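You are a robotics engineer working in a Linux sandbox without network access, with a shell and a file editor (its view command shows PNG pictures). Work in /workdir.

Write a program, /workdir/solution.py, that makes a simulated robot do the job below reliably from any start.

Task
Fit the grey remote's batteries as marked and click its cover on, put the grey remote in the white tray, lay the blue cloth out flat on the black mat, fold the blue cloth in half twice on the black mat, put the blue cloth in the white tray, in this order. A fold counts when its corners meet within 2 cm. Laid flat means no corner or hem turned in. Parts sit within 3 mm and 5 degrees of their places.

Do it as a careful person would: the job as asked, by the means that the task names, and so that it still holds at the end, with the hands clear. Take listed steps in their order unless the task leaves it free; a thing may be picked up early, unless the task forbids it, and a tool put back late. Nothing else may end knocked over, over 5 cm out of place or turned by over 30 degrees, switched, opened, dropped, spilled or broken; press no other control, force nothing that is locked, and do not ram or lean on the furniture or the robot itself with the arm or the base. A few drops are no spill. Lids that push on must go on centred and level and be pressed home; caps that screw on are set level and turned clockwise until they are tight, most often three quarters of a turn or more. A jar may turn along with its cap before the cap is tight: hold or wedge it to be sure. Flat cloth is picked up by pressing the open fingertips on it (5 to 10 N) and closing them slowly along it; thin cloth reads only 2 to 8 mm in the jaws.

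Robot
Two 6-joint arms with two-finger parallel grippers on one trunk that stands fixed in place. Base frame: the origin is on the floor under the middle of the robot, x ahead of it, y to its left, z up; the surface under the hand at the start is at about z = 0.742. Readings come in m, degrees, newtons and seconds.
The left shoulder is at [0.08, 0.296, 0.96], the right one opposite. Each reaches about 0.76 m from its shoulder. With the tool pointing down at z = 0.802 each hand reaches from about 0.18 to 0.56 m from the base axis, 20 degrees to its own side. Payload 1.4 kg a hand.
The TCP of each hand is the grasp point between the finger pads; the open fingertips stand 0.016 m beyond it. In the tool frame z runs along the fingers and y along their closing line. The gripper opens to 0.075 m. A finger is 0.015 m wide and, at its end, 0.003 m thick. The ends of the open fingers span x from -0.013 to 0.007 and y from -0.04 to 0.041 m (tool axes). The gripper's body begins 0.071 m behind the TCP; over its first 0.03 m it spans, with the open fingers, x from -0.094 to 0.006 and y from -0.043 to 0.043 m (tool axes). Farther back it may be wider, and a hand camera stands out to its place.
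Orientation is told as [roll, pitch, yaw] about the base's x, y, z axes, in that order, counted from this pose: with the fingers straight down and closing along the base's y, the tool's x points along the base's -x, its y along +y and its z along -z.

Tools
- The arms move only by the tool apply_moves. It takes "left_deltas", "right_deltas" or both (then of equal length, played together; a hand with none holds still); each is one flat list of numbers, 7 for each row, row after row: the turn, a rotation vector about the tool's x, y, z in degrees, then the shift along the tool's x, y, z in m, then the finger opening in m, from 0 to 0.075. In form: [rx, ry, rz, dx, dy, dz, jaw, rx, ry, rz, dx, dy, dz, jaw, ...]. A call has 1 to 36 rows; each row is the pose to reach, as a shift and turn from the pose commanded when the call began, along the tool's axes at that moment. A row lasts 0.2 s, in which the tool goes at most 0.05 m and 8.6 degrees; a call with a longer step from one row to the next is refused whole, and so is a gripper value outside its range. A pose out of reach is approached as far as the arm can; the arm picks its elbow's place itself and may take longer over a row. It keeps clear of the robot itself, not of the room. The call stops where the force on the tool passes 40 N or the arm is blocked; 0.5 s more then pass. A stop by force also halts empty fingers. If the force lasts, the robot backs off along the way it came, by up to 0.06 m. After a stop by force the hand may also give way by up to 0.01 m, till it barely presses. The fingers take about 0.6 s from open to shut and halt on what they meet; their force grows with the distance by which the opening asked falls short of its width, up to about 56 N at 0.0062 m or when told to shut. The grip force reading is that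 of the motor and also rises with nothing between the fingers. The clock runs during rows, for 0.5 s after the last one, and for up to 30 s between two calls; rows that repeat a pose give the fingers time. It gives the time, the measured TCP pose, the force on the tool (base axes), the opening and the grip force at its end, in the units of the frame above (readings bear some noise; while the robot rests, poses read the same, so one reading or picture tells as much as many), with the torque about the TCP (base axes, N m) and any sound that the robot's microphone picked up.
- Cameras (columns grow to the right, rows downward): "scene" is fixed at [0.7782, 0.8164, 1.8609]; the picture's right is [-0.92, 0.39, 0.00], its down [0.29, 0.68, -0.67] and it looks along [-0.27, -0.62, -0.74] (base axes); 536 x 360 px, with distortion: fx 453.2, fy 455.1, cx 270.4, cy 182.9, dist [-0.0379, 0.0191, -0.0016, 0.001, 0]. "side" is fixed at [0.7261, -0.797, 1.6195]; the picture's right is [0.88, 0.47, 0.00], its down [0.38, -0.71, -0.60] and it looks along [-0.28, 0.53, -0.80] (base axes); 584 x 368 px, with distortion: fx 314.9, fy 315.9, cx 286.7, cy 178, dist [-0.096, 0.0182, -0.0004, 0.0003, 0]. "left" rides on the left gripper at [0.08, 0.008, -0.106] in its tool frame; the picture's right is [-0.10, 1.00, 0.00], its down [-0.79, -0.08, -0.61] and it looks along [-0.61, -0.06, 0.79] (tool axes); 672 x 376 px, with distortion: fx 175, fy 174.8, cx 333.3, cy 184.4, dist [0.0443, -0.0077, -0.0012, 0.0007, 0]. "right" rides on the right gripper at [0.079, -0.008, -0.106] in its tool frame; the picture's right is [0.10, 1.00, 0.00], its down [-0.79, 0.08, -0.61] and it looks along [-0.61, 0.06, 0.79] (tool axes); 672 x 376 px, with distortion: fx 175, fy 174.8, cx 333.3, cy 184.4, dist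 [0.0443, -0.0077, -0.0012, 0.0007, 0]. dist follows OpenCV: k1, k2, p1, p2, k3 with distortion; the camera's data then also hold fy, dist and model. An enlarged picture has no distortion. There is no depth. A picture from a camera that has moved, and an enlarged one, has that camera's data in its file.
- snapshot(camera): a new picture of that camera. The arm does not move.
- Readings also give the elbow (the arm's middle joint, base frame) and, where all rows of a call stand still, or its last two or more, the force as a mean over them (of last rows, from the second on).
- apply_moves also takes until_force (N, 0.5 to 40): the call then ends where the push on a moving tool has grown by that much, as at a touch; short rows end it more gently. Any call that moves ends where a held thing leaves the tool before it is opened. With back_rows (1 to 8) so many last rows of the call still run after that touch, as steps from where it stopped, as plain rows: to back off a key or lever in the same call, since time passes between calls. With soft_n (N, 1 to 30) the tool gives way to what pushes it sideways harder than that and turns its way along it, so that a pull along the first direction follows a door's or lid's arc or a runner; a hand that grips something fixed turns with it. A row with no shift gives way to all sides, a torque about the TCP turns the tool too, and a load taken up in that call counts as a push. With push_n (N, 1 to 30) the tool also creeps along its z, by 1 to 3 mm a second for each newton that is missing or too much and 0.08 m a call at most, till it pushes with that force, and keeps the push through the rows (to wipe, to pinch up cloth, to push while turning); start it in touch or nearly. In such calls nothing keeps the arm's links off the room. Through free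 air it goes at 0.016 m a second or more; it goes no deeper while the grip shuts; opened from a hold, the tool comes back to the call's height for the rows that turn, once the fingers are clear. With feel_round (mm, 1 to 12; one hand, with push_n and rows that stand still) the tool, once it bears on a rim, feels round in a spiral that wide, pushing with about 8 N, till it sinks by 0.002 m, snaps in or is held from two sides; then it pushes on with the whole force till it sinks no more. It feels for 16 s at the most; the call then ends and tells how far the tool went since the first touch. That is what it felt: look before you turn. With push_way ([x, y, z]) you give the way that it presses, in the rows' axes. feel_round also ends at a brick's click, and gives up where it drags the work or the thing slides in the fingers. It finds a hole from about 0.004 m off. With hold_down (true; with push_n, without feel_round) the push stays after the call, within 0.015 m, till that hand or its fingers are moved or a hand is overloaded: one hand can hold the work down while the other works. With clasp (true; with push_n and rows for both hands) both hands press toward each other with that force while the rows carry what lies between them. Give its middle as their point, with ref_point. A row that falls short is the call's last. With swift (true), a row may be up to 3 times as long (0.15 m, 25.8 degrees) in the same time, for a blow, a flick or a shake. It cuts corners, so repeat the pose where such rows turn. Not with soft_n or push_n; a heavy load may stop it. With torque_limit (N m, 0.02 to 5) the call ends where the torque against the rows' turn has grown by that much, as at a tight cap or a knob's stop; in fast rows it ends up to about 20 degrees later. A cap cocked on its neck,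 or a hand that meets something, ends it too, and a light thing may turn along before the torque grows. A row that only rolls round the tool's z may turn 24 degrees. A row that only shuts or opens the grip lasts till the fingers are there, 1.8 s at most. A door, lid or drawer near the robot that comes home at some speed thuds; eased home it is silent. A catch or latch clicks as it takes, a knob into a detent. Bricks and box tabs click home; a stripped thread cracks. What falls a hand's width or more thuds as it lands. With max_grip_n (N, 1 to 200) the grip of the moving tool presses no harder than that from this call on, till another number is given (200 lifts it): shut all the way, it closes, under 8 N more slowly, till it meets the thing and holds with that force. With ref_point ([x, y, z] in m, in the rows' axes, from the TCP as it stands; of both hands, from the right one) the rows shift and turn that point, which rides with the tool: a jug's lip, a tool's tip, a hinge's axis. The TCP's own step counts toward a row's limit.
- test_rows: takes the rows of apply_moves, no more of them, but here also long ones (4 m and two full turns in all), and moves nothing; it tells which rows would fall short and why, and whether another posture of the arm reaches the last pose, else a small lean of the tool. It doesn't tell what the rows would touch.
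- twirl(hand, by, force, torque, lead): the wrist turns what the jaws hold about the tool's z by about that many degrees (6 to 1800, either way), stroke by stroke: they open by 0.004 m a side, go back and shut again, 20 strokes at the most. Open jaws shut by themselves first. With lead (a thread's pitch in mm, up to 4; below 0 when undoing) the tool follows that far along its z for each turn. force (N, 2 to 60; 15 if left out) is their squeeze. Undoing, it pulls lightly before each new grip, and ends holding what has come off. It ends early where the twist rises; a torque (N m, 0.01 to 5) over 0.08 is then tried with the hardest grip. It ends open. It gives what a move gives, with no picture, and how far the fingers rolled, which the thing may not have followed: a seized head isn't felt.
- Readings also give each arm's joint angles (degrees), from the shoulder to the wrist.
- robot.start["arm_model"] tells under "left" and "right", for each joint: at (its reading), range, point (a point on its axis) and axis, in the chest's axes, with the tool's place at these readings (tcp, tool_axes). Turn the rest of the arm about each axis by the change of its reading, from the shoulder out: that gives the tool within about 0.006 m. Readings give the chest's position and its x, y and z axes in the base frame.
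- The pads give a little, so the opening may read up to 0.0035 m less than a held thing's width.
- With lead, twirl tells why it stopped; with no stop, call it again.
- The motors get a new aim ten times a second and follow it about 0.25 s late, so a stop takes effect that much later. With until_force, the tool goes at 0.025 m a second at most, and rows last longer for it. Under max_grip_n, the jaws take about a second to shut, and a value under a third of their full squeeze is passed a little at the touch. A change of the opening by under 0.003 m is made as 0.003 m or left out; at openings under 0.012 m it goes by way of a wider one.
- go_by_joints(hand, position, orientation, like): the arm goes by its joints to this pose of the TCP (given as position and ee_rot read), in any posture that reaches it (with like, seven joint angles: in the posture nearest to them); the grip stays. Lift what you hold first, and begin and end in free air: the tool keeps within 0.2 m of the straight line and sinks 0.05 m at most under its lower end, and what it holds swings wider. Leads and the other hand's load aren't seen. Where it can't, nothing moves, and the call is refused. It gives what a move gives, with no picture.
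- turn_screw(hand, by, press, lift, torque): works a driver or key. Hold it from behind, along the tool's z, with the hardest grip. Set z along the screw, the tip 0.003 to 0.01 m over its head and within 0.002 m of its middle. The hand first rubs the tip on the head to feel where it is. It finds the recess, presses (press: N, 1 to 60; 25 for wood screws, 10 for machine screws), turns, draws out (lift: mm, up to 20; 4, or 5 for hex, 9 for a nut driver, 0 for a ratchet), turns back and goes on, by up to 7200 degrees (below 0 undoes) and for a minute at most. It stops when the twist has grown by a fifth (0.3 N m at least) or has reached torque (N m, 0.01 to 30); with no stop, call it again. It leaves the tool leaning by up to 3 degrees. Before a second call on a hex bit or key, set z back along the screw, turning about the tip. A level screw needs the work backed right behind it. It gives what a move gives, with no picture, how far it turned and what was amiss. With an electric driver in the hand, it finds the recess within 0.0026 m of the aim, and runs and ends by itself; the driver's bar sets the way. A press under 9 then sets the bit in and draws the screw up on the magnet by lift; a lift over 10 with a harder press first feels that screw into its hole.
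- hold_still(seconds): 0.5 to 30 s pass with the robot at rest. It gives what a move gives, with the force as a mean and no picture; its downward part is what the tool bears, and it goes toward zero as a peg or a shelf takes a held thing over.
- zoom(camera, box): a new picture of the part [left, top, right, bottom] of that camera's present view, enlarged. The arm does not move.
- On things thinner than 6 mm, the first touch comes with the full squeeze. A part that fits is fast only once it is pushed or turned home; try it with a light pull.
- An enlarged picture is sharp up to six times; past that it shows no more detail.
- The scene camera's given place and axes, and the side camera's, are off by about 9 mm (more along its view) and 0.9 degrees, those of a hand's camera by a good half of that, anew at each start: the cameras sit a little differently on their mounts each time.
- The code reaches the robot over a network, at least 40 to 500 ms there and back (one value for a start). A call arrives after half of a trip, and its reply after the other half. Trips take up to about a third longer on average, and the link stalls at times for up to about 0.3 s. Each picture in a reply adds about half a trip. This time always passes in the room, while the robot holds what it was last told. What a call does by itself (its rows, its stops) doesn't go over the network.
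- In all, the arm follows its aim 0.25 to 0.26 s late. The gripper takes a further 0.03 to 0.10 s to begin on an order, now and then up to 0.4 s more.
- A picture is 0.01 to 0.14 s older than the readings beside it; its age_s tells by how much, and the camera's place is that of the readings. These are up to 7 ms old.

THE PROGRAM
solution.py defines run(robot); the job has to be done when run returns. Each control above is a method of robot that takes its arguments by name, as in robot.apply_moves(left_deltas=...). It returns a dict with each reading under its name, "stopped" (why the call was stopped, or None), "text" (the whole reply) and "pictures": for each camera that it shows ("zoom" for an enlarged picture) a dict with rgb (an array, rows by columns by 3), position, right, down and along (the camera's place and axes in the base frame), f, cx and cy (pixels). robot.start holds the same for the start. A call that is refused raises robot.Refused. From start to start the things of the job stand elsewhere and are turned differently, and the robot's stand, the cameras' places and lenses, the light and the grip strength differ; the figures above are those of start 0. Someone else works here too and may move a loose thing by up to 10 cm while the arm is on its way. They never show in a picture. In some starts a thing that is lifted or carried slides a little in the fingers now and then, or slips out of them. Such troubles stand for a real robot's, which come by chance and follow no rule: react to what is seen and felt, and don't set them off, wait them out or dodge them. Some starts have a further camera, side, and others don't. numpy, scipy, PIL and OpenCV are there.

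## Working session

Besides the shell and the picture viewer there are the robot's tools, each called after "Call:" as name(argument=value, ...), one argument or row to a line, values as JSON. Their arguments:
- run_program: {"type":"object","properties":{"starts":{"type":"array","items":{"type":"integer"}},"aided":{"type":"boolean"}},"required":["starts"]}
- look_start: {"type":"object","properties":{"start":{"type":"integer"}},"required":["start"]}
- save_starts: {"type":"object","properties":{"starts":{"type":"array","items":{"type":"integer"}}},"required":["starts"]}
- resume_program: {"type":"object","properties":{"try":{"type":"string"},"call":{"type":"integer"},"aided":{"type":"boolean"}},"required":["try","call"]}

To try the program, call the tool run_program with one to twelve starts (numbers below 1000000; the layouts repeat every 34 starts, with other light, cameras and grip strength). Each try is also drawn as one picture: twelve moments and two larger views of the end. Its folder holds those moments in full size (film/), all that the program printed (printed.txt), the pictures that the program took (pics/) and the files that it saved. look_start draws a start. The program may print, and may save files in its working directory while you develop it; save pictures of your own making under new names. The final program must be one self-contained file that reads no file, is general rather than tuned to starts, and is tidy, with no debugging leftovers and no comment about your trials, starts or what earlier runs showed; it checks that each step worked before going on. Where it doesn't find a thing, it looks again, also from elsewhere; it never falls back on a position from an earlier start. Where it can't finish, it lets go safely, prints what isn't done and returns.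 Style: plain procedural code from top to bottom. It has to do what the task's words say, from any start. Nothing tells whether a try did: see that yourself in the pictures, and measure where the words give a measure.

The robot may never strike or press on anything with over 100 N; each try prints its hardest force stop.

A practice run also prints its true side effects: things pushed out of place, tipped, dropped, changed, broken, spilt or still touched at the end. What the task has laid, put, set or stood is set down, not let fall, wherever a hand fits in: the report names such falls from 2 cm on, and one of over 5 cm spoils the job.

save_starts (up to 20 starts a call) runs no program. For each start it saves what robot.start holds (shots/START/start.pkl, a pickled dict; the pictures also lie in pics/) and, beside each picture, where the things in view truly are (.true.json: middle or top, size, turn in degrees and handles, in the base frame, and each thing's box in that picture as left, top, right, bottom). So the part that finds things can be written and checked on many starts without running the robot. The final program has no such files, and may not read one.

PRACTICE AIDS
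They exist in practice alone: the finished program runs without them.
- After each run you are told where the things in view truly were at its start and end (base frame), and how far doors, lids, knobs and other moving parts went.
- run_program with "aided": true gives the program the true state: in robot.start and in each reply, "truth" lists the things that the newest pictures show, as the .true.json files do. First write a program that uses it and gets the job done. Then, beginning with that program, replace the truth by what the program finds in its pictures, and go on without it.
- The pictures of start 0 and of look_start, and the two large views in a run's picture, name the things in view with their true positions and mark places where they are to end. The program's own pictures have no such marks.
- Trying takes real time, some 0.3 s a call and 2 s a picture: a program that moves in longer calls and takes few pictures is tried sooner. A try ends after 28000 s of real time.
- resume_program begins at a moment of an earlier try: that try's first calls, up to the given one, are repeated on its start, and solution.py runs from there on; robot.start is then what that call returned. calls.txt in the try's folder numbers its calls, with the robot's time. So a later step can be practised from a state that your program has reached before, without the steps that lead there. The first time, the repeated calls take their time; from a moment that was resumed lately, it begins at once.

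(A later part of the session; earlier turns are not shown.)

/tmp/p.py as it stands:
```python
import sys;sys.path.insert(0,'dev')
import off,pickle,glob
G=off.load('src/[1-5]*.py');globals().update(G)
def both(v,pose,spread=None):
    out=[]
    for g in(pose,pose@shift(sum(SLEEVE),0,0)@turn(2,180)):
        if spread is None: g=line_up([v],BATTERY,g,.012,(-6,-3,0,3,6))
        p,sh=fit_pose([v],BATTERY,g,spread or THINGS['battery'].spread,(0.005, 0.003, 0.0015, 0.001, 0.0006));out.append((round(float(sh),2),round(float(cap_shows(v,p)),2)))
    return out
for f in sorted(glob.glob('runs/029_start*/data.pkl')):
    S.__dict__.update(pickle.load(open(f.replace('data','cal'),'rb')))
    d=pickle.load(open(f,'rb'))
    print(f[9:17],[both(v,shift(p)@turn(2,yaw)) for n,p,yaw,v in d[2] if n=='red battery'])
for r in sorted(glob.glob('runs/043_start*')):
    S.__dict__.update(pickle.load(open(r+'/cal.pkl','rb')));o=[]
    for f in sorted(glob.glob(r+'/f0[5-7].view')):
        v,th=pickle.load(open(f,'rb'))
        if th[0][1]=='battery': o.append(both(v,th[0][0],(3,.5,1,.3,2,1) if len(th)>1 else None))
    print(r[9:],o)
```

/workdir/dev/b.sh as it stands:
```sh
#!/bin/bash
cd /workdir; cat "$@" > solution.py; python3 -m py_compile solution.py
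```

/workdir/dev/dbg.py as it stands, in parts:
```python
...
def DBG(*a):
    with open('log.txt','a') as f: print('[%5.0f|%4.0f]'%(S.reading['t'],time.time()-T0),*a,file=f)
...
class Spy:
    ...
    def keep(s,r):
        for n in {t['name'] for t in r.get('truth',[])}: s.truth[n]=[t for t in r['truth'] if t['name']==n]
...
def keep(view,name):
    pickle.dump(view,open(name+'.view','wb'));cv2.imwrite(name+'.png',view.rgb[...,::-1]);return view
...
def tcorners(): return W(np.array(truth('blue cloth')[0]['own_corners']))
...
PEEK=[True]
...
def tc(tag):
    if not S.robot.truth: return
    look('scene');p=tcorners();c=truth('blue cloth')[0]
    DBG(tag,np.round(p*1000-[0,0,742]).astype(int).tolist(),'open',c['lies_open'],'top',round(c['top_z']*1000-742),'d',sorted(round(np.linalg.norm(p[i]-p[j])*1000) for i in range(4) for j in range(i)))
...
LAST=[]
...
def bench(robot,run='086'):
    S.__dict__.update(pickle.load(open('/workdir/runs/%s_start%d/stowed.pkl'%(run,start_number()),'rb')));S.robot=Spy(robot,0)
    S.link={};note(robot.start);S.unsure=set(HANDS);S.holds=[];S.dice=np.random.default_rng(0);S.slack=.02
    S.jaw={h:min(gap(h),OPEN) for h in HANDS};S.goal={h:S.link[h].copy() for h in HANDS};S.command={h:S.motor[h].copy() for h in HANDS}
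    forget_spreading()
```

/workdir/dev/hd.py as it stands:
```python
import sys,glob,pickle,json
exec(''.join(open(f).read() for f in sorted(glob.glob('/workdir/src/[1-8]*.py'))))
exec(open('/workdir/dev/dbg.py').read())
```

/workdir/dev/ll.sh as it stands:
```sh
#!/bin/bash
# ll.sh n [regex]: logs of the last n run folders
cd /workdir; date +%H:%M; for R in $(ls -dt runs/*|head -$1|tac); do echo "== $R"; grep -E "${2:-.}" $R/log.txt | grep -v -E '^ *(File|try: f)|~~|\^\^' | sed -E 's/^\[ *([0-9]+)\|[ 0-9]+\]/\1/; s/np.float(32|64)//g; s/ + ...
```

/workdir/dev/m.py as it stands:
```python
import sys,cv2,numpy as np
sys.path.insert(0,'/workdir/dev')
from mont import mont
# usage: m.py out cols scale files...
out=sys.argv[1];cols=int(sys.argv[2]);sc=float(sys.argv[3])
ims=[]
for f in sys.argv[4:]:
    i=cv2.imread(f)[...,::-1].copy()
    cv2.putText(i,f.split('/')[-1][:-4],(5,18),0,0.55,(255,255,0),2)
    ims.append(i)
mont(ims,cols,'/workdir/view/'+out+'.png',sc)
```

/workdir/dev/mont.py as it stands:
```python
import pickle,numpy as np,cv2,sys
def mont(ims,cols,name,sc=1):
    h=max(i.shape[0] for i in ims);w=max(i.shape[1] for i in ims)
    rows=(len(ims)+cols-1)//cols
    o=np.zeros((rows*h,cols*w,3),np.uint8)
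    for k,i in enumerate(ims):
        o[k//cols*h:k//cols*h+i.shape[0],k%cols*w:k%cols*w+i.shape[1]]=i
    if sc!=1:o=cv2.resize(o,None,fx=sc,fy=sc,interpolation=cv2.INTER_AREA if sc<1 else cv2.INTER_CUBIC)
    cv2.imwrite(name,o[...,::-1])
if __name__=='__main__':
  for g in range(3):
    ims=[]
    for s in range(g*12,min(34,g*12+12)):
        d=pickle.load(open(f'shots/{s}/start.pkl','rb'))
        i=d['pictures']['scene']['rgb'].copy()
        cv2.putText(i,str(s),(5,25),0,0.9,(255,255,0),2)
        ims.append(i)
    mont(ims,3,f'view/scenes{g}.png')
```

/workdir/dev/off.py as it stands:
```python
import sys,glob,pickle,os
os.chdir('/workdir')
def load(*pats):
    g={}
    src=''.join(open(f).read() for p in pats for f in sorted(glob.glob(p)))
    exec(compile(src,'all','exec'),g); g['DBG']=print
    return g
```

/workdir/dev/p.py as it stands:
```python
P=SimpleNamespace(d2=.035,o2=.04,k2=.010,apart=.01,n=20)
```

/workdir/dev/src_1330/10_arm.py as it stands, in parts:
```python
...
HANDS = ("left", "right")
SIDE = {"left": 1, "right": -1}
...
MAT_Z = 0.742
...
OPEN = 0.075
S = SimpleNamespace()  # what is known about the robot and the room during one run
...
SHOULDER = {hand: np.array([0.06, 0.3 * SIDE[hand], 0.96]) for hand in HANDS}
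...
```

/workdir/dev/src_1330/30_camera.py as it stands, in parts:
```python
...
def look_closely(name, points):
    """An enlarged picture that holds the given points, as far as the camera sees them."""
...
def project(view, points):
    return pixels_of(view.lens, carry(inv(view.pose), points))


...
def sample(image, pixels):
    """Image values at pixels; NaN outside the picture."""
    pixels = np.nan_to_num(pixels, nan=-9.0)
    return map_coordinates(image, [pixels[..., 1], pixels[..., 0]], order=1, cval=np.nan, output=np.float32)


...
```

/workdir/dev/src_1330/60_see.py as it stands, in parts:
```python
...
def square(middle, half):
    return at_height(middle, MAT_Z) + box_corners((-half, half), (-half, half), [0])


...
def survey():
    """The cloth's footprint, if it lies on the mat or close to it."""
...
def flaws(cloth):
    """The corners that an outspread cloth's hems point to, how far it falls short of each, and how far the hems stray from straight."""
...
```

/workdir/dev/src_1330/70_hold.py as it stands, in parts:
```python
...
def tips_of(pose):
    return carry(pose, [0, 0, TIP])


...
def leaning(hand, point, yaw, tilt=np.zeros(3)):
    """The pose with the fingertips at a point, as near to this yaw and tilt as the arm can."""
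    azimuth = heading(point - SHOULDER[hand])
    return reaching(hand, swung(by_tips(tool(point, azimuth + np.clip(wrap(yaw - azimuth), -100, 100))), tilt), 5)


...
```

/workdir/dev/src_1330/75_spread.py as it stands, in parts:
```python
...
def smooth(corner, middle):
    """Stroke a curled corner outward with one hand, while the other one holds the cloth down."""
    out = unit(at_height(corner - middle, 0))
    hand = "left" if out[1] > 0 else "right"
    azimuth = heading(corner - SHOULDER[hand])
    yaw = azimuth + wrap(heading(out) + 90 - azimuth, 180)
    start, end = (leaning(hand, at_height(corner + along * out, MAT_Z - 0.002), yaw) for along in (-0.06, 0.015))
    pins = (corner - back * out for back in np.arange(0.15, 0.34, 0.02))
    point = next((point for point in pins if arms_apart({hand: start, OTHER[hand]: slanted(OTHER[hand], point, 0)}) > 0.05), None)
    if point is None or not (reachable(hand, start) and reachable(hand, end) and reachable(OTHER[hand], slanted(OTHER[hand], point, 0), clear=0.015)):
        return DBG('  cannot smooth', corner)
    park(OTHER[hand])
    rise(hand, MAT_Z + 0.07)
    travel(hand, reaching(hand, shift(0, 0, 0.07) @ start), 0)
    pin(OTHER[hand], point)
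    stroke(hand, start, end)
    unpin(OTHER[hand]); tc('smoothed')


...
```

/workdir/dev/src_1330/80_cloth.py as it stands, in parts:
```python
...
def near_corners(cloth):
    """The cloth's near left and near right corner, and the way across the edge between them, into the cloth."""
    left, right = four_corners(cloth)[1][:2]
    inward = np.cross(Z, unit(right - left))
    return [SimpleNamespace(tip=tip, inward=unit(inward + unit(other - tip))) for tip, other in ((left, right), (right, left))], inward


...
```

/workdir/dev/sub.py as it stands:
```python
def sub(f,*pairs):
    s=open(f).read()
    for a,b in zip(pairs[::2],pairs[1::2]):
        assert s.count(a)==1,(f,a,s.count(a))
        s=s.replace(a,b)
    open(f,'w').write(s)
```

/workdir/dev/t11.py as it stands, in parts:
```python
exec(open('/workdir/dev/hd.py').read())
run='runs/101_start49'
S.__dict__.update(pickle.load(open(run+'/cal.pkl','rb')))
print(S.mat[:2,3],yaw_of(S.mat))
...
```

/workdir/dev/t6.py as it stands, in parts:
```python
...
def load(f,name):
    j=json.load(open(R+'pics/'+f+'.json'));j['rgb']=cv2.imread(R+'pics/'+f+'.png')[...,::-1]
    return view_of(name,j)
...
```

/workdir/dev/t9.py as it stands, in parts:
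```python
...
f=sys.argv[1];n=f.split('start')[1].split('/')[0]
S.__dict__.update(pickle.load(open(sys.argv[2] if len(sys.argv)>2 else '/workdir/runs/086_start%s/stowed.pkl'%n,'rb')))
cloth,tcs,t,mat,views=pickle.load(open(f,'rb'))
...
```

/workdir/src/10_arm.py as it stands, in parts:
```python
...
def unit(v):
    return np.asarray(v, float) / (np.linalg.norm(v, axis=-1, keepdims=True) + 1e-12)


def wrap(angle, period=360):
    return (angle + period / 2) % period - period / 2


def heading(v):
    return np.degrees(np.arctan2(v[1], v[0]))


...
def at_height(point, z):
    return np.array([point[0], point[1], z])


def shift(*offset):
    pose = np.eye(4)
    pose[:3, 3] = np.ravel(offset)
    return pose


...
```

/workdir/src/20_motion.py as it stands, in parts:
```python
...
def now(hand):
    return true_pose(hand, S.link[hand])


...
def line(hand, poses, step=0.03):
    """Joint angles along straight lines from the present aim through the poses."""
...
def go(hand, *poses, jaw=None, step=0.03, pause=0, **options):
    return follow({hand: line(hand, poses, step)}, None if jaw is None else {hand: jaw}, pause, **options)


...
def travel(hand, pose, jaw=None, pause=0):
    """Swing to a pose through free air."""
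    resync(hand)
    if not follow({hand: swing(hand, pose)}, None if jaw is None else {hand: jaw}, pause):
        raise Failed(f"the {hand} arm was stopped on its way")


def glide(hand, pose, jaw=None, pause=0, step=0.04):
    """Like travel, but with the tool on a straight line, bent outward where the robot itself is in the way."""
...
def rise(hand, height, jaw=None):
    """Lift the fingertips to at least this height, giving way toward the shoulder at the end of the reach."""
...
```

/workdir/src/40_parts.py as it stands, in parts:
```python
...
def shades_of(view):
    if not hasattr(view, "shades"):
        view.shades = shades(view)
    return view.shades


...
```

View /workdir/view/a.png

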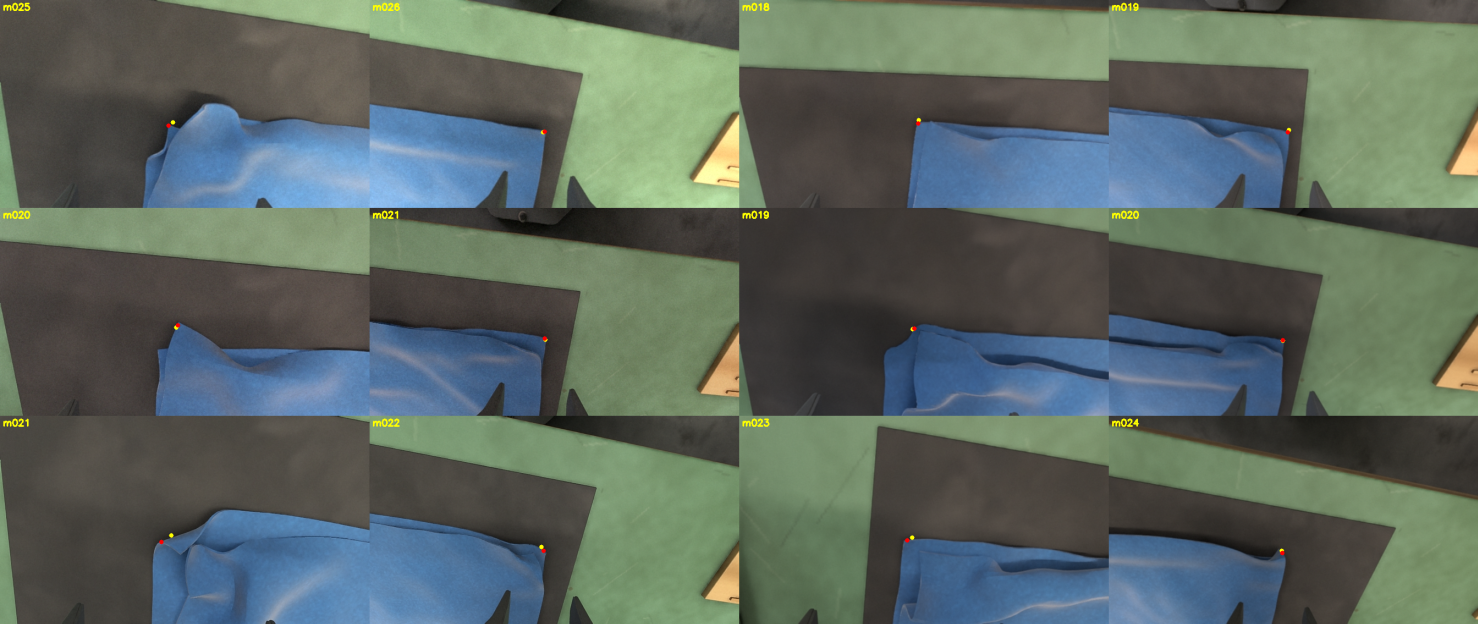

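```bash
cd /workdir; cat dev/x1.py | head -20; grep -n "S.views\|S.fallen" dev/dbg.py; sed -i 's/S.link={};note(robot.start);/S.link={};note(robot.start);S.fallen=set();/' dev/dbg.py
cat > dev/x.py <<'E'
def hemshot(hand,tip,inward,tag):
    pose=leaning(hand,at_height(tip-0.0*inward,MAT_Z+0.05),heading(inward))
    rise(hand,MAT_Z+.05);travel(hand,pose,OPEN,pause=2)
    v=look_closely(hand,square(tip+.02*inward-SIDE[hand]*.015*Y,.04));keep(v,'h'+tag);pickle.dump((tcorners(),tip,inward),open('h'+tag+'.tc','wb'))
def drag(hand,point,by,z):
    azimuth=heading(point-SHOULDER[hand]);yaw=azimuth+wrap(90-azimuth,180)
    a,b=(leaning(hand,at_height(p,MAT_Z+z),yaw) for p in(point,point+by))
    rise(hand,MAT_Z+.05);glide(hand,shift(0,0,.04)@a,0)
    go(hand,shift(0,0,.014)@a,step=.012);go(hand,a,step=.004,pause=1);p0=tips_of(now(hand));F=S.reading[hand+'_contact_force']
    go(hand,b,step=.003,pause=1);p1=tips_of(now(hand));rise(hand,MAT_Z+.04)
    DBG('drag',hand,np.round(by*1000),'z',z,'went',np.round((p1-p0)*1000,1),'at',round((p0[2]-MAT_Z)*1000,1),F);tc('')
@guard
def run(robot):
    bench(robot);PEEK[0]=False
    cloth=survey();tc('start')
    corners,inward=near_corners(cloth)
    for c in corners: smooth(c.tip,c.tip+.15*unit(c.inward+.4*unit(cloth.middle-c.tip)))
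    cloth=survey();corners,inward=near_corners(cloth)
    for h,c in zip(HANDS,corners): hemshot(h,c.tip,inward,h+'0')
    for h,c,z in zip(HANDS,corners,(.002,-.002)):
        p=c.tip+.045*c.inward
        drag(h,p,.012*inward,z);hemshot(h,c.tip,inward,h+'1')
        drag(h,p+.012*inward,-.012*inward,z);hemshot(h,c.tip,inward,h+'2')
E
python3 - <<'E'
import sys; sys.path.insert(0,'/workdir/dev')
from sub import sub
sub('/workdir/src/75_spread.py','''    pins = (corner - back * out for back in np.arange(0.15, 0.34, 0.02))''','''    pins = (corner - back * out for back in np.arange(0.13, 0.34, 0.02))''')
E
echo
```

```text
def slanted(hand, point, height, lean=40):
    out = heading(point - SHOULDER[hand])
    return leaning(hand, at_height(point, MAT_Z + height), out, lean * way(out))

def anchor(hand, point, force=8):
    rise(hand, MAT_Z + 0.06)
    glide(hand, slanted(hand, point, 0.06, 45), 0)
    go(hand, slanted(hand, point, 0.0, 45), step=0.008, pause=1)
    press(hand, force)

def iron(corner, middle):
    out = unit(at_height(corner - middle, 0))
    hand = "left" if out[1] > 0 else "right"
    azimuth = heading(corner - SHOULDER[hand])
    yaw = azimuth + wrap(heading(out) + 90 - azimuth, 180)
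    pose = lambda along, height: leaning(hand, at_height(corner + along * out, MAT_Z + height), yaw, P.lean * out)
    travel(hand, pose(-P.start, 0.08), 0, pause=1)
    for back in np.arange(0.11, 0.3, 0.02):
        d = arms_apart({hand: pose(-P.start, 0), OTHER[hand]: slanted(OTHER[hand], corner - back * out, 0, 45)})
        if d > 0.045: break
```

```bash
cd /workdir; sed -i 's/c.inward+.4\*unit/c.inward+1.2*unit/' dev/x.py; dev/b.sh src/[1-9]*.py dev/dbg.py dev/p.py dev/x.py
```

```text
(no output)
```

Call:
resume_program(
  try="089_start22",
  call=517,
  aided=true,
)

```text
start 22: the program ran to its end; ended at 1050 s after 79 calls; force stops 0; side effects: none; picture: runs/104_start22/film.png
truly, at the start (base frame, m): grey remote middle [0.497, 0.28, 0.751], turned -86.0 degrees; red battery middle [0.534, 0.415, 0.747], turned 0.0 degrees; red battery middle [0.373, 0.279, 0.755], turned -83.0 degrees; battery cover middle [0.367, 0.191, 0.746], turned -168.0 degrees; white tray top [0.51, -0.47, 0.744], turned -105.0 degrees; blue cloth middle [0.651, 0.352, 0.758], its own corners [[0.517, 0.35, 0.741], [0.598, 0.25, 0.741], [0.726, 0.361, 0.741], [0.595, 0.432, 0.749]], 30% lying open; black mat top [0.536, -0.08, 0.742], turned -90.0 degrees; battery rest middle [0.353, 0.277, 0.745], turned -83.0 degrees
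truly, at the end (base frame, m): grey remote middle [0.406, -0.445, 0.755], turned 75.0 degrees; battery cover middle [0.395, -0.485, 0.761], turned 76.0 degrees; white tray top [0.511, -0.472, 0.744], turned -104.0 degrees; blue cloth middle [0.426, -0.063, 0.745], its own corners [[0.373, 0.087, 0.745], [0.346, -0.219, 0.754], [0.344, -0.209, 0.743], [0.372, 0.099, 0.749]], 50% lying open; black mat top [0.536, -0.08, 0.742], turned -90.0 degrees; battery rest middle [0.352, 0.277, 0.745], turned -83.0 degrees; white tray middle [0.511, -0.472, 0.752], turned -104.0 degrees
```

```bash
cd /workdir; dev/ll.sh 1; R=$(ls -dt runs/*|head -1); python3 dev/m.py a 3 0.75 $R/hleft?.png $R/hright?.png
```

```text
13:38
== runs/104_start22
916 SURVEY 1 area 0.50 [(0,90,2),(1,90,3),(2,100,3),(3,98,2)]
916 start [[385,101,11],[346,-199,15],[341,-201,1],[376,100,12]] open 0.49 top 20 d [9,15,300,302,303,305]
943 smoothed [[380,106,4],[346,-197,15],[341,-201,1],[369,107,7]] open 0.49 top 18 d [11,15,305,305,309,309]
971 smoothed [[372,96,3],[344,-212,11],[341,-201,1],[369,107,7]] open 0.5 top 18 d [12,15,299,309,309,320]
975 SURVEY 2 area 0.50 [(0,93,2),(1,89,2),(2,94,5),(3,91,6)]
994 drag left [12. -1. 0.] z 0.002 went [10.2 -1.9 -1.3] at 3 [0.6,0.5,2.1]
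994 [[372,95,3],[344,-212,11],[341,-201,1],[370,106,7]] open 0.5 top 18 d [12,15,298,308,308,319]
1009 drag left [-12. 1. -0.] z 0.002 went [-12.4 2.3 1.7] at 1.3 [-1,0.1,2.3]
1009 [[371,95,3],[344,-212,11],[341,-201,1],[370,107,7]] open 0.5 top 18 d [13,15,297,308,309,320]
1026 drag right [12. -1. 0.] z -0.002 went [ 7.5 -0.2 0. ] at 0.3 [-0.2,-0.7,3.5]
1026 [[371,95,3],[348,-212,10],[341,-201,1],[370,107,7]] open 0.5 top 18 d [13,16,297,308,309,320]
1042 drag right [-12. 1. -0.] z -0.002 went [-5.4 1.7 1.2] at -0 [0,1.8,5.1]
1042 [[371,95,3],[343,-211,12],[341,-201,1],[370,107,7]] open 0.5 top 18 d [13,15,297,307,309,319]
```

View /workdir/view/a.png

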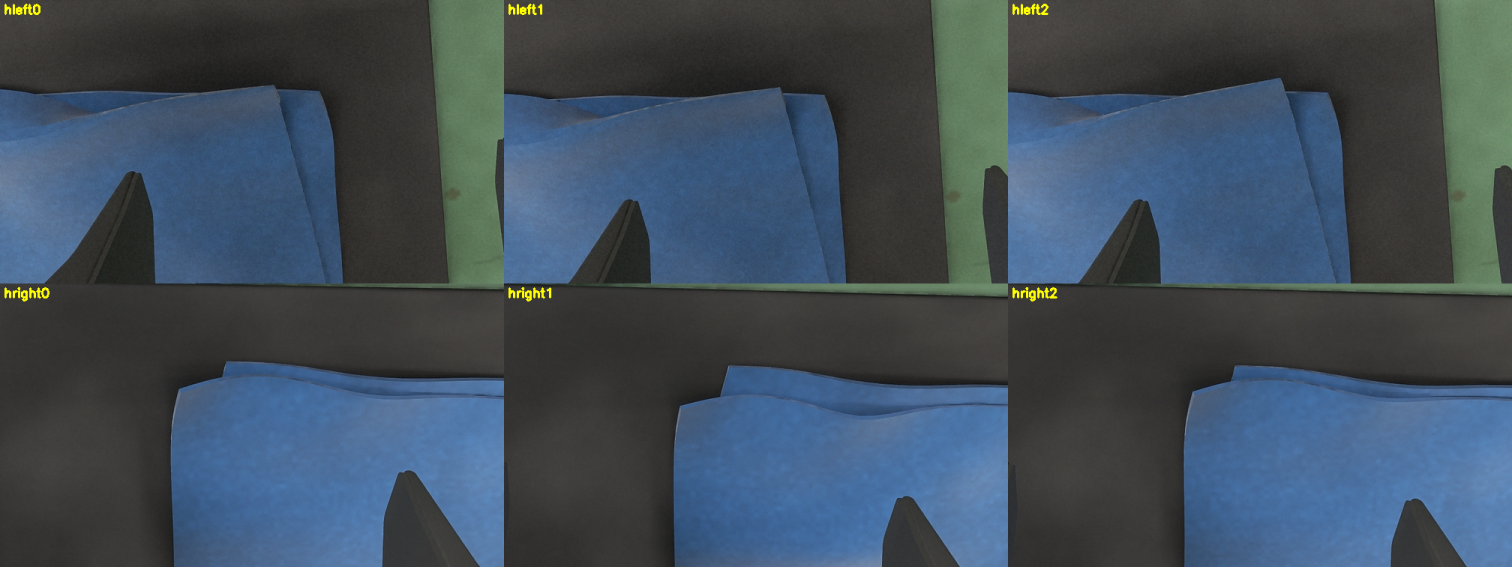

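```bash
cd /workdir; for s in 37 38 40 41 42 44; do echo == $s; awk '/STATE fold0/{f=1} f' runs/101_start$s/log.txt | grep -E 'hung|draped|bottom' | head -3 | sed -E 's/^\[ *([0-9]+)\|[ 0-9]+\]//; s/ +/ /g; s/, /,/g; s/open.*//;s/\.0,/,/g'; done; python3 - <<'E'
exec(open('/workdir/dev/hd.py').read())
for s in (36,37,38,40,41,42,44):
    for f in sorted(glob.glob('runs/101_start%d/s*.sv'%s)):
        cloth,tc_,t,S.mat,views=pickle.load(open(f,'rb'))
        if cloth and cloth.area>.9 and t:
            c,short,stray=flaws(cloth)
            o=[np.linalg.norm((tc_-p)[:,:2],axis=1).argmin() for p in c]
            print(s,f[-6:-3],'a %.2f true %.2f'%(cloth.area,t[0]['lies_open']),'short',np.round(short*1000).astype(int),'stray',round(stray*1000),'off',np.round(np.linalg.norm((tc_[o]-c)[:,:2],axis=1)*1000).astype(int),'z',np.round(tc_[o,2]*1000-742).astype(int),'top',round(t[0]['top_z']*1000-742))
E
```

```text
== 37
 hung [[277,85,60],[284,89,365],[284,-203,359],[296,-204,61]] 
 draped [[337,101,12],[407,80,94],[406,-194,83],[334,-198,12]] 
 bottom [[332,96.0],[331,-194.0]] [0.027 0.032]
== 38
 hung [[290,114,59],[289,86,338],[288,-215,349],[286,-198,44]] 
 draped [[332,118,8],[406,85,64],[406,-208,75],[317,-195,13]] 
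 bottom [[331,113.0],[313,-190.0]] [0.027 0.024]
== 40
 hung [[269,32,61],[284,36,361],[279,-255,331],[295,-249,58]] 
 draped [[327,49,10],[407,30,88],[395,-253,61],[336,-262,5]] 
 bottom [[325,45.0],[337,-259.0]] [0.028 0.033]
== 41
 hung [[273,62,56],[283,88,362],[282,-209,348],[314,-187,55]] 
 draped [[326,98,5],[408,82,91],[406,-207,76],[345,-198,1]] 
 bottom [[328,96.0],[343,-209.0]] [0.032 0.026]
== 42
 hung [[300,94,55],[284,86,350],[285,-208,346],[287,-205,70]] 
 draped [[331,98,12],[406,79,78],[407,-206,75],[345,-196,18]] 
 bottom [[328,94.0],[342,-204.0]] [0.025 0.027]
== 44
 hung [[309,90,331],[317,-209,346],[309,-218,66],[338,80,67]] 
 draped [[441,82,74],[438,-204,74],[373,-223,6],[363,77,1]] 
 bottom [[353,88.0],[372,-221.0]] [0.022 0.032]
36 010 a 0.96 true 0.96 short [ 6  7 16  2] stray 10 off [ 5  9 15  3] z [1 1 1 1] top 16
36 011 a 0.96 true 0.96 short [8 7 7 1] stray 5 off [6 6 8 2] z [1 1 1 1] top 17
36 012 a 0.93 true 0.94 short [5 1 9 0] stray 4 off [ 5  3 16  1] z [1 1 1 1] top 17
36 013 a 0.93 true 0.94 short [ 8  4 10 -1] stray 6 off [ 6  4 13  3] z [1 1 1 1] top 17
36 014 a 0.93 true 0.95 short [8 3 9 1] stray 7 off [11  5  8  0] z [1 1 1 1] top 18
36 015 a 0.93 true 0.93 short [ 7  2  3 15] stray 8 off [ 8 10 23 14] z [1 1 1 1] top 17
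36 016 a 0.93 true 0.93 short [ 7  3  3 15] stray 8 off [ 6 10 23 13] z [1 1 1 1] top 17
36 017 a 0.91 true 0.93 short [ 5 -9 14 12] stray 7 off [ 6 14 21 12] z [ 1 10  1  1] top 16
36 018 a 0.93 true 0.93 short [ 3 -1 12  5] stray 8 off [ 4  9 22  4] z [1 1 1 1] top 16
36 020 a 0.92 true 0.93 short [  3 -13  12   4] stray 5 off [ 6 15  5  3] z [1 5 1 4] top 17
36 021 a 0.92 true 0.92 short [  5 -11  10   6] stray 5 off [ 9 15  7  4] z [1 2 1 6] top 18
37 008 a 0.94 true 0.91 short [12  6 12 21] stray 12 off [14 13 17 20] z [12  5 10  2] top 30
37 009 a 0.94 true 0.91 short [ 8 10  9  3] stray 4 off [ 5  8 11 13] z [12  7 10  1] top 21
37 010 a 1.00 true 0.97 short [ 7  4 14  9] stray 5 off [ 9 10 15  3] z [13 10 10  9] top 23
37 011 a 1.01 true 0.97 short [ 9  6 14  7] stray 5 off [ 9  3 14  6] z [14 10  4  8] top 21
37 012 a 0.97 true 0.94 short [10  2 23 16] stray 11 off [13  4 47 15] z [11 11  1  1] top 28
37 013 a 0.98 true 0.94 short [ 5  7 18  2] stray 3 off [ 3  3 41  5] z [11 10  1  1] top 18
37 014 a 0.99 true 0.95 short [ 3  7 16 18] stray 9 off [18  7 18 14] z [11 13  6  4] top 28
37 015 a 0.97 true 0.92 short [ 7 13 11  2] stray 4 off [ 4  8 12 13] z [12 12  5  1] top 17
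38 005 a 0.95 true 0.91 short [ 0 10  6 11] stray 6 off [ 9 13  7 29] z [1 1 1 1] top 17
38 006 a 0.97 true 0.93 short [1 3 7 5] stray 6 off [ 2  1  8 17] z [1 1 1 1] top 16
38 007 a 1.02 true 0.98 short [13  8  7  6] stray 3 off [15  5  5  5] z [1 1 1 1] top 14
38 008 a 1.02 true 0.98 short [8 2 4 9] stray 4 off [18  2  2  4] z [1 1 1 1] top 10
40 008 a 0.98 true 0.94 short [6 4 6 5] stray 8 off [14  9  5  7] z [16  7  9  1] top 18
40 009 a 1.00 true 0.97 short [14  5  6  8] stray 4 off [20  5  5 11] z [26  4 10  1] top 26
40 010 a 1.01 true 0.97 short [6 6 6 9] stray 7 off [15  4  5  9] z [17  2 10  1] top 17
41 005 a 0.94 true 0.91 short [13  4  2 18] stray 21 off [29  2  2 23] z [11  8  5  1] top 23
41 006 a 0.98 true 0.95 short [14  1  3  7] stray 11 off [17  9  2  3] z [ 1  7  4 -1] top 18
41 007 a 1.01 true 0.97 short [8 5 2 8] stray 8 off [10  4  1  3] z [16  4  5 -1] top 25
41 008 a 0.99 true 0.94 short [14  5  3  7] stray 9 off [12  7  3  5] z [15 15  5  1] top 22
41 009 a 1.01 true 0.96 short [3 4 6 5] stray 10 off [9 3 6 3] z [8 8 4 1] top 15
42 004 a 0.93 true 0.90 short [ 16 -11   8   7] stray 6 off [23 31  7  5] z [ 6 11  1  1] top 20
42 005 a 0.94 true 0.91 short [ 19 -17   8   7] stray 6 off [21 32  7  6] z [ 1 11  1  1] top 21
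42 006 a 0.93 true 0.90 short [ 9 -9  7  4] stray 12 off [39 19  6  4] z [ 1 13  1  1] top 26
42 007 a 0.94 true 0.91 short [ 11 -10   8   4] stray 15 off [40 19  7  5] z [ 1 13  1  1] top 27
42 008 a 0.96 true 0.92 short [26 11 11 14] stray 13 off [36  2 26 13] z [ 1 11  1  2] top 22
42 009 a 1.00 true 0.97 short [23 -3  9  5] stray 5 off [42  6 23 12] z [1 5 1 2] top 15
42 010 a 0.99 true 0.95 short [16 13 10  4] stray 6 off [15 10 25 10] z [1 1 1 6] top 22
42 011 a 0.99 true 0.95 short [15 -1  9  3] stray 6 off [12  4 23  9] z [9 2 1 6] top 14
44 012 a 0.99 true 0.95 short [ 4  1  7 12] stray 12 off [ 7  5  8 19] z [ 1  1  4 14] top 17
44 013 a 1.01 true 0.96 short [2 3 3 9] stray 4 off [ 8  7  5 11] z [ 1  1  3 14] top 16
44 038 a 0.96 true 0.92 short [-9 -5 23  9] stray 23 off [23 16 27  8] z [2 6 3 8] top 25
```

```bash
cd /workdir; python3 dev/m.py a 5 0.8 runs/101_start36/s0{10,12,14,16,21}.png runs/101_start37/s0{09,11,13,15}.png runs/101_start38/s008.png runs/101_start42/s0{04,07,09,11}.png runs/101_start41/s009.png
```

```text
(no output)
```

View /workdir/view/a.png

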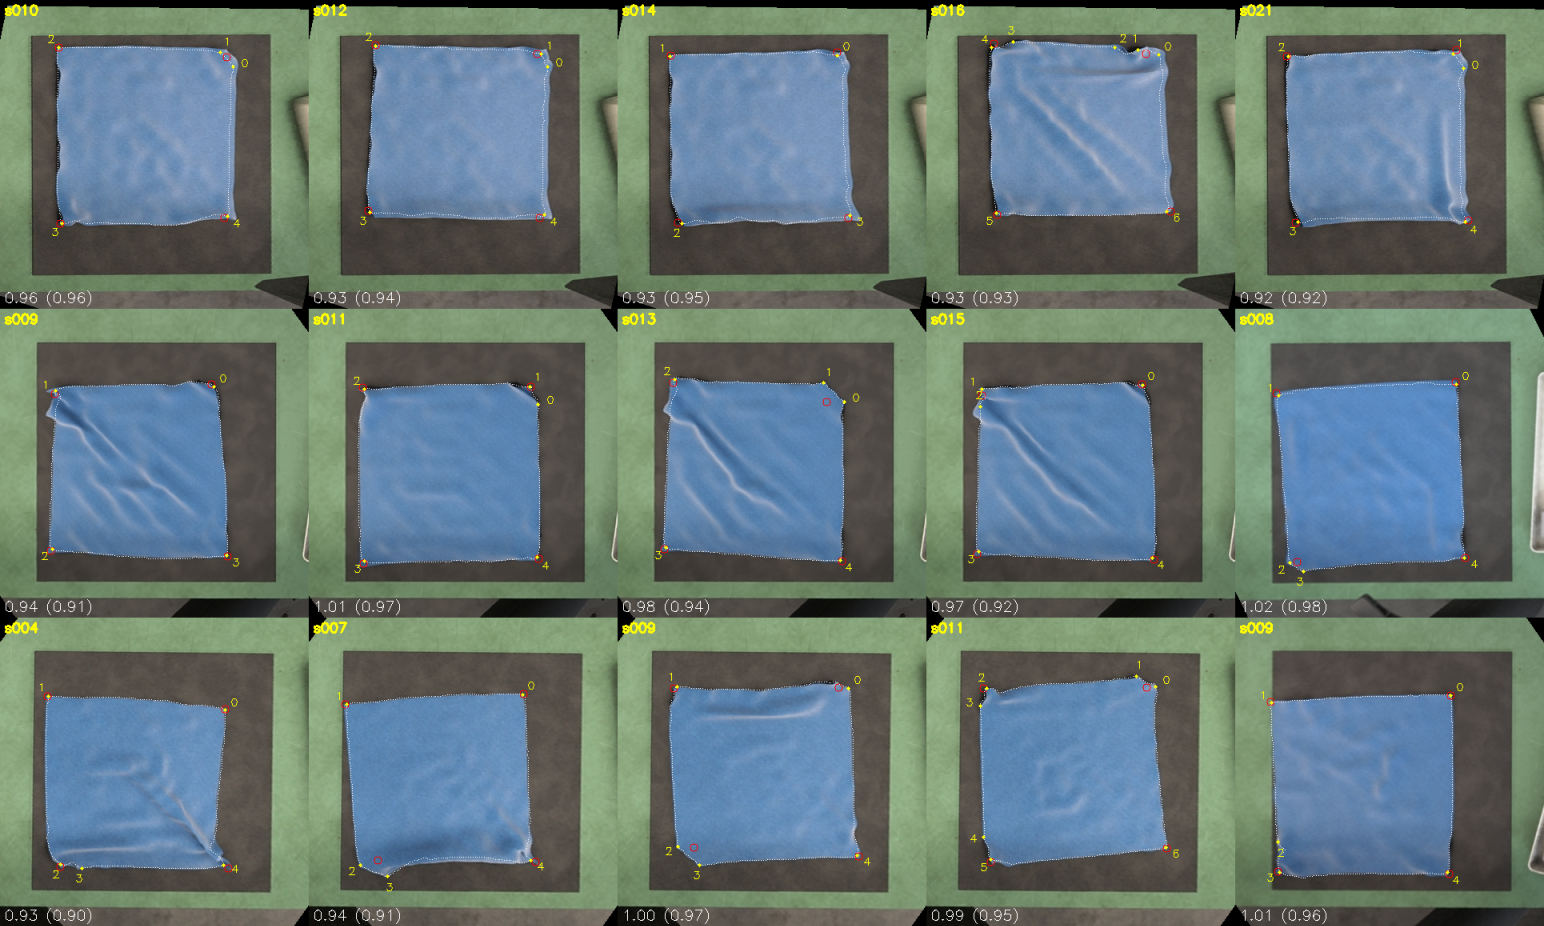

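```bash
cd /workdir; python3 - <<'E'
exec(open('/workdir/dev/hd.py').read())
for s in (36,37,38,40,41,42,44):
    best=None
    for f in sorted(glob.glob('runs/101_start%d/s*.sv'%s)):
        cloth,tc_,t,S.mat,views=pickle.load(open(f,'rb'))
        if t and t[0]['lies_open']>.94:
            d=sorted(np.linalg.norm(tc_[i]-tc_[j]) for i in range(4) for j in range(i))[3];best=max(best or 0,d)
    print(s,best,[v.name for v in views],{k:v for k,v in t[0].items() if k not in('own_corners',)} if s==36 else '')
E
for s in 36 40 41 44; do grep -B6 -A1 'not where it was' runs/101_start$s/log.txt | grep -v ' now ' | sed -E 's/^\[ *([0-9]+)\|[ 0-9]+\]//; s/ +/ /g' | cut -c1-110; echo; done
```

```text
36 0.30804058174208154 ['scene', 'right', 'left', 'side'] {'name': 'blue cloth', 'centre': [0.462, -0.06, 0.745], 'corners': [[0.618, -0.197, 0.743], [0.609, 0.1, 0.748], [0.316, 0.086, 0.758], [0.32, -0.217, 0.744]], 'top_z': 0.76, 'lies_open': 0.92}
37 0.30831315249272123 ['scene', 'right', 'left', 'side'] 
38 0.3145155004129367 ['scene', 'right', 'left', 'side'] 
40 0.3132953877732641 ['scene', 'right', 'left', 'side'] 
41 0.3178254237785264 ['scene', 'right', 'left', 'side'] 
42 0.30934931711578095 ['scene', 'right', 'left', 'side'] 
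44 0.31105465757644574 ['scene', 'right', 'left', 'side'] 
 SURVEY 2 area 0.23 [(0, 46, 10), (1, 120, 4), (2, 113, 3), (3, 130, 1), (4, 130, 5), (5, 166, 23), (6, 84, 7)
 nip left 0.05 gap 0.0036 in 0 up -4
 SURVEY 3 area 0.25 [(0, 95, 3), (1, 100, 4), (2, 110, 2), (3, 112, 3), (4, 78, 7), (5, 164, 4), (6, 173, 41),
 pair 2.21 left [(4, -115), (7, 40)] stalls 0
 nip left 0.04 gap 0.002 in -8 up -0
 MISHAP the cloth is not where it was
 SURVEY 4 area 0.25 [(0, 101, 2), (1, 118, 2), (2, 93, 4), (3, 80, 5), (4, 152, 8), (5, 42, 11), (6, 103, 4), 

 SURVEY 2 area 0.20 [(0, 91, 5), (1, 121, 4), (2, 87, 4), (3, 151, 4), (4, 62, 9), (5, 66, 8)]
 nip left 0.05 gap 0.0047 in 0 up -7
 SURVEY 3 area 0.21 [(0, 151, 3), (1, 64, 6), (2, 101, 5), (3, 159, 10), (4, 39, 16), (5, 101, 5), (6, 90, 4)]
 pair 2.21 left [(5, -106), (6, 74)] stalls 0
 nip left 0.04 gap 0.0023 in -4 up -2
 MISHAP the cloth is not where it was
 SURVEY 4 area 0.19 [(0, 122, 2), (1, 109, 1), (2, 95, 3), (3, 162, 7), (4, 100, 2), (5, 143, 6), (6, 118, 2)]

 SURVEY 2 area 0.23 [(0, 89, 4), (1, 130, 6), (2, 91, 4), (3, 141, 7), (4, 75, 5), (5, 133, 1), (6, 46, 15), (
 nip left 0.05 gap 0.0046 in 0 up -4
 SURVEY 3 area 0.21 [(0, 84, 3), (1, 119, 2), (2, 141, 1), (3, 95, 3), (4, 151, 1), (5, 88, 3), (6, 178, 19), 
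 pair 2.25 left [(3, -109), (5, 71)] stalls 0
 nip left 0.04 gap 0.003 in -10 up 1
 MISHAP the cloth is not where it was
 SURVEY 4 area 0.31 [(0, 142, 3), (1, 113, 3), (2, 85, 4), (3, 166, 14), (4, 114, 3), (5, 88, 5), (6, 132, 4),

 span 0.195
 toward 1
 SURVEY 4 area 0.47 [(0, 110, 3), (1, 59, 8), (2, 120, 6), (3, 94, 2), (4, 86, 2)]
 pair 2.16 right [(3, -98), (1, 82)] stalls 0
 nip right 0.04 gap 0.002 in -3 up -0
 MISHAP the cloth is not where it was
 SURVEY 5 area 0.18 [(0, 149, 4), (1, 91, 6), (2, 72, 1), (3, 85, 2), (4, 87, 6)]
```

```bash
cd /workdir; cat >> src/60_see.py <<'E'
def top_tip(view, corner, ways):
    """The tip of the uppermost layer about a corner: the innermost point from which fine lines run along both `ways`."""
    cell, length = 0.0004, 55
    steps = np.arange(-0.03, 0.075, cell)
    grid = at_height(corner, MAT_Z + 0.005) + steps[:, None, None] * ways[0] + steps[:, None] * ways[1]
    pixels = project(view, grid)
    light = np.log(sample(shades_of(view).light, pixels))
    on_cloth = cv2.dilate((sample(shades_of(view).blue, pixels) > 0.11).astype(np.uint8), np.ones((5, 5)))
    arms = []
    for image, where in ((light, on_cloth), (light.T, on_cloth.T)):
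        slope = np.nan_to_num(np.gradient(cv2.GaussianBlur(image, (0, 0), sigmaX=2.5, sigmaY=0.8), axis=0))
        fine = np.abs(slope - cv2.GaussianBlur(slope, (0, 0), sigmaX=0.1, sigmaY=3))
        noise = np.median(fine[where > 0])
        lines = cv2.dilate(np.clip(fine / noise / 4 - 0.6, 0, 1) * where, np.ones((3, 1)))
        kernels = [cv2.line(np.zeros((2 * length + 1,) * 2, np.float32), (length, length), (2 * length, length + k), 1 / length) for k in range(-18, 19, 2)]
        arms.append(np.max([cv2.filter2D(lines, -1, kernel, borderType=cv2.BORDER_CONSTANT) for kernel in kernels], axis=0))
    score = np.minimum(arms[0], arms[1].T)
    peaks = (score == cv2.dilate(score, np.ones((15, 15)))) & (score > 0.6)
    best = np.unravel_index(np.argmax(np.where(peaks, score + 12 * (steps[:, None] + steps), -9)), score.shape); LAST[:] = [light, lines.T, score, best]
    return grid[best] if peaks.any() else None


E
python3 - <<'E'
import re
s=open('/workdir/src/60_see.py').read()
s=re.sub(r'\n*def top_tip','\n\n\ndef top_tip',s);open('/workdir/src/60_see.py','w').write(s)
E
cat > dev/t12.py <<'E'
exec(open('/workdir/dev/hd.py').read())
ims=[]
for f in sys.argv[1:]:
    run=os.path.dirname(f);st=run.split('start')[1]
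    S.__dict__.update(pickle.load(open(glob.glob(run+'/cal.pkl')[0] if os.path.exists(run+'/cal.pkl') else 'runs/086_start%s/stowed.pkl'%st,'rb')))
    v=pickle.load(open(f,'rb'));tcs,tip,ways=pickle.load(open(f[:-5]+'.tc','rb'))
    if np.ndim(ways)==1: ways=[ways,SIDE[v.name]*np.cross(ways,Z)]
    t=top_tip(v,tip,ways);light,lines,score,best=LAST
    near=[p for p in tcs if np.linalg.norm(p-tip)<.08]
    print(f[-18:-5],None if t is None else np.round(np.array(ways)@(t-tip)*1000),round(float(score[best]),2),[np.round(np.r_[np.array(ways)@(p-tip),p[2]-MAT_Z]*1000).astype(int).tolist() for p in near])
    a=np.uint8(np.clip(160+250*np.nan_to_num(light-np.nanpercentile(light,60)),0,255));a=cv2.cvtColor(a,8)
    for p in near: cv2.circle(a,tuple(np.round((np.array(ways)@(p-tip)+.03)/.0004).astype(int)[::-1].tolist()),3,(0,0,255),1)
    if t is not None: cv2.circle(a,(int(best[1]),int(best[0])),5,(0,255,0),1)
    cv2.putText(a,f[-14:-5].replace('/',' '),(2,255),0,.4,(0,255,255))
    ims.append(a)
    if os.environ.get('L'): ims.append(cv2.cvtColor(np.uint8(255*lines),8))
c=6
ims+=[ims[0]*0]*(-len(ims)%c)
cv2.imwrite('view/a.png',np.vstack([np.hstack(ims[i:i+c]) for i in range(0,len(ims),c)]))
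E
L=1 python3 dev/t12.py runs/104_start22/h*.view
```

```text
tart22/hleft0 [-2. 11.] 1.02 [[2, 8, 3], [-2, -3, 7]]
tart22/hleft1 [-2. 11.] 1.02 [[2, 9, 3], [-1, -2, 7]]
tart22/hleft2 [-4. 12.] 1.02 [[1, 9, 3], [-1, -3, 7]]
art22/hright0 [ 2. -1.] 1.02 [[-2, -4, 11], [-6, 7, 1]]
art22/hright1 [ 6. -2.] 1.02 [[2, -3, 10], [-6, 7, 1]]
art22/hright2 [2. 0.] 1.02 [[-3, -3, 12], [-6, 7, 1]]
```

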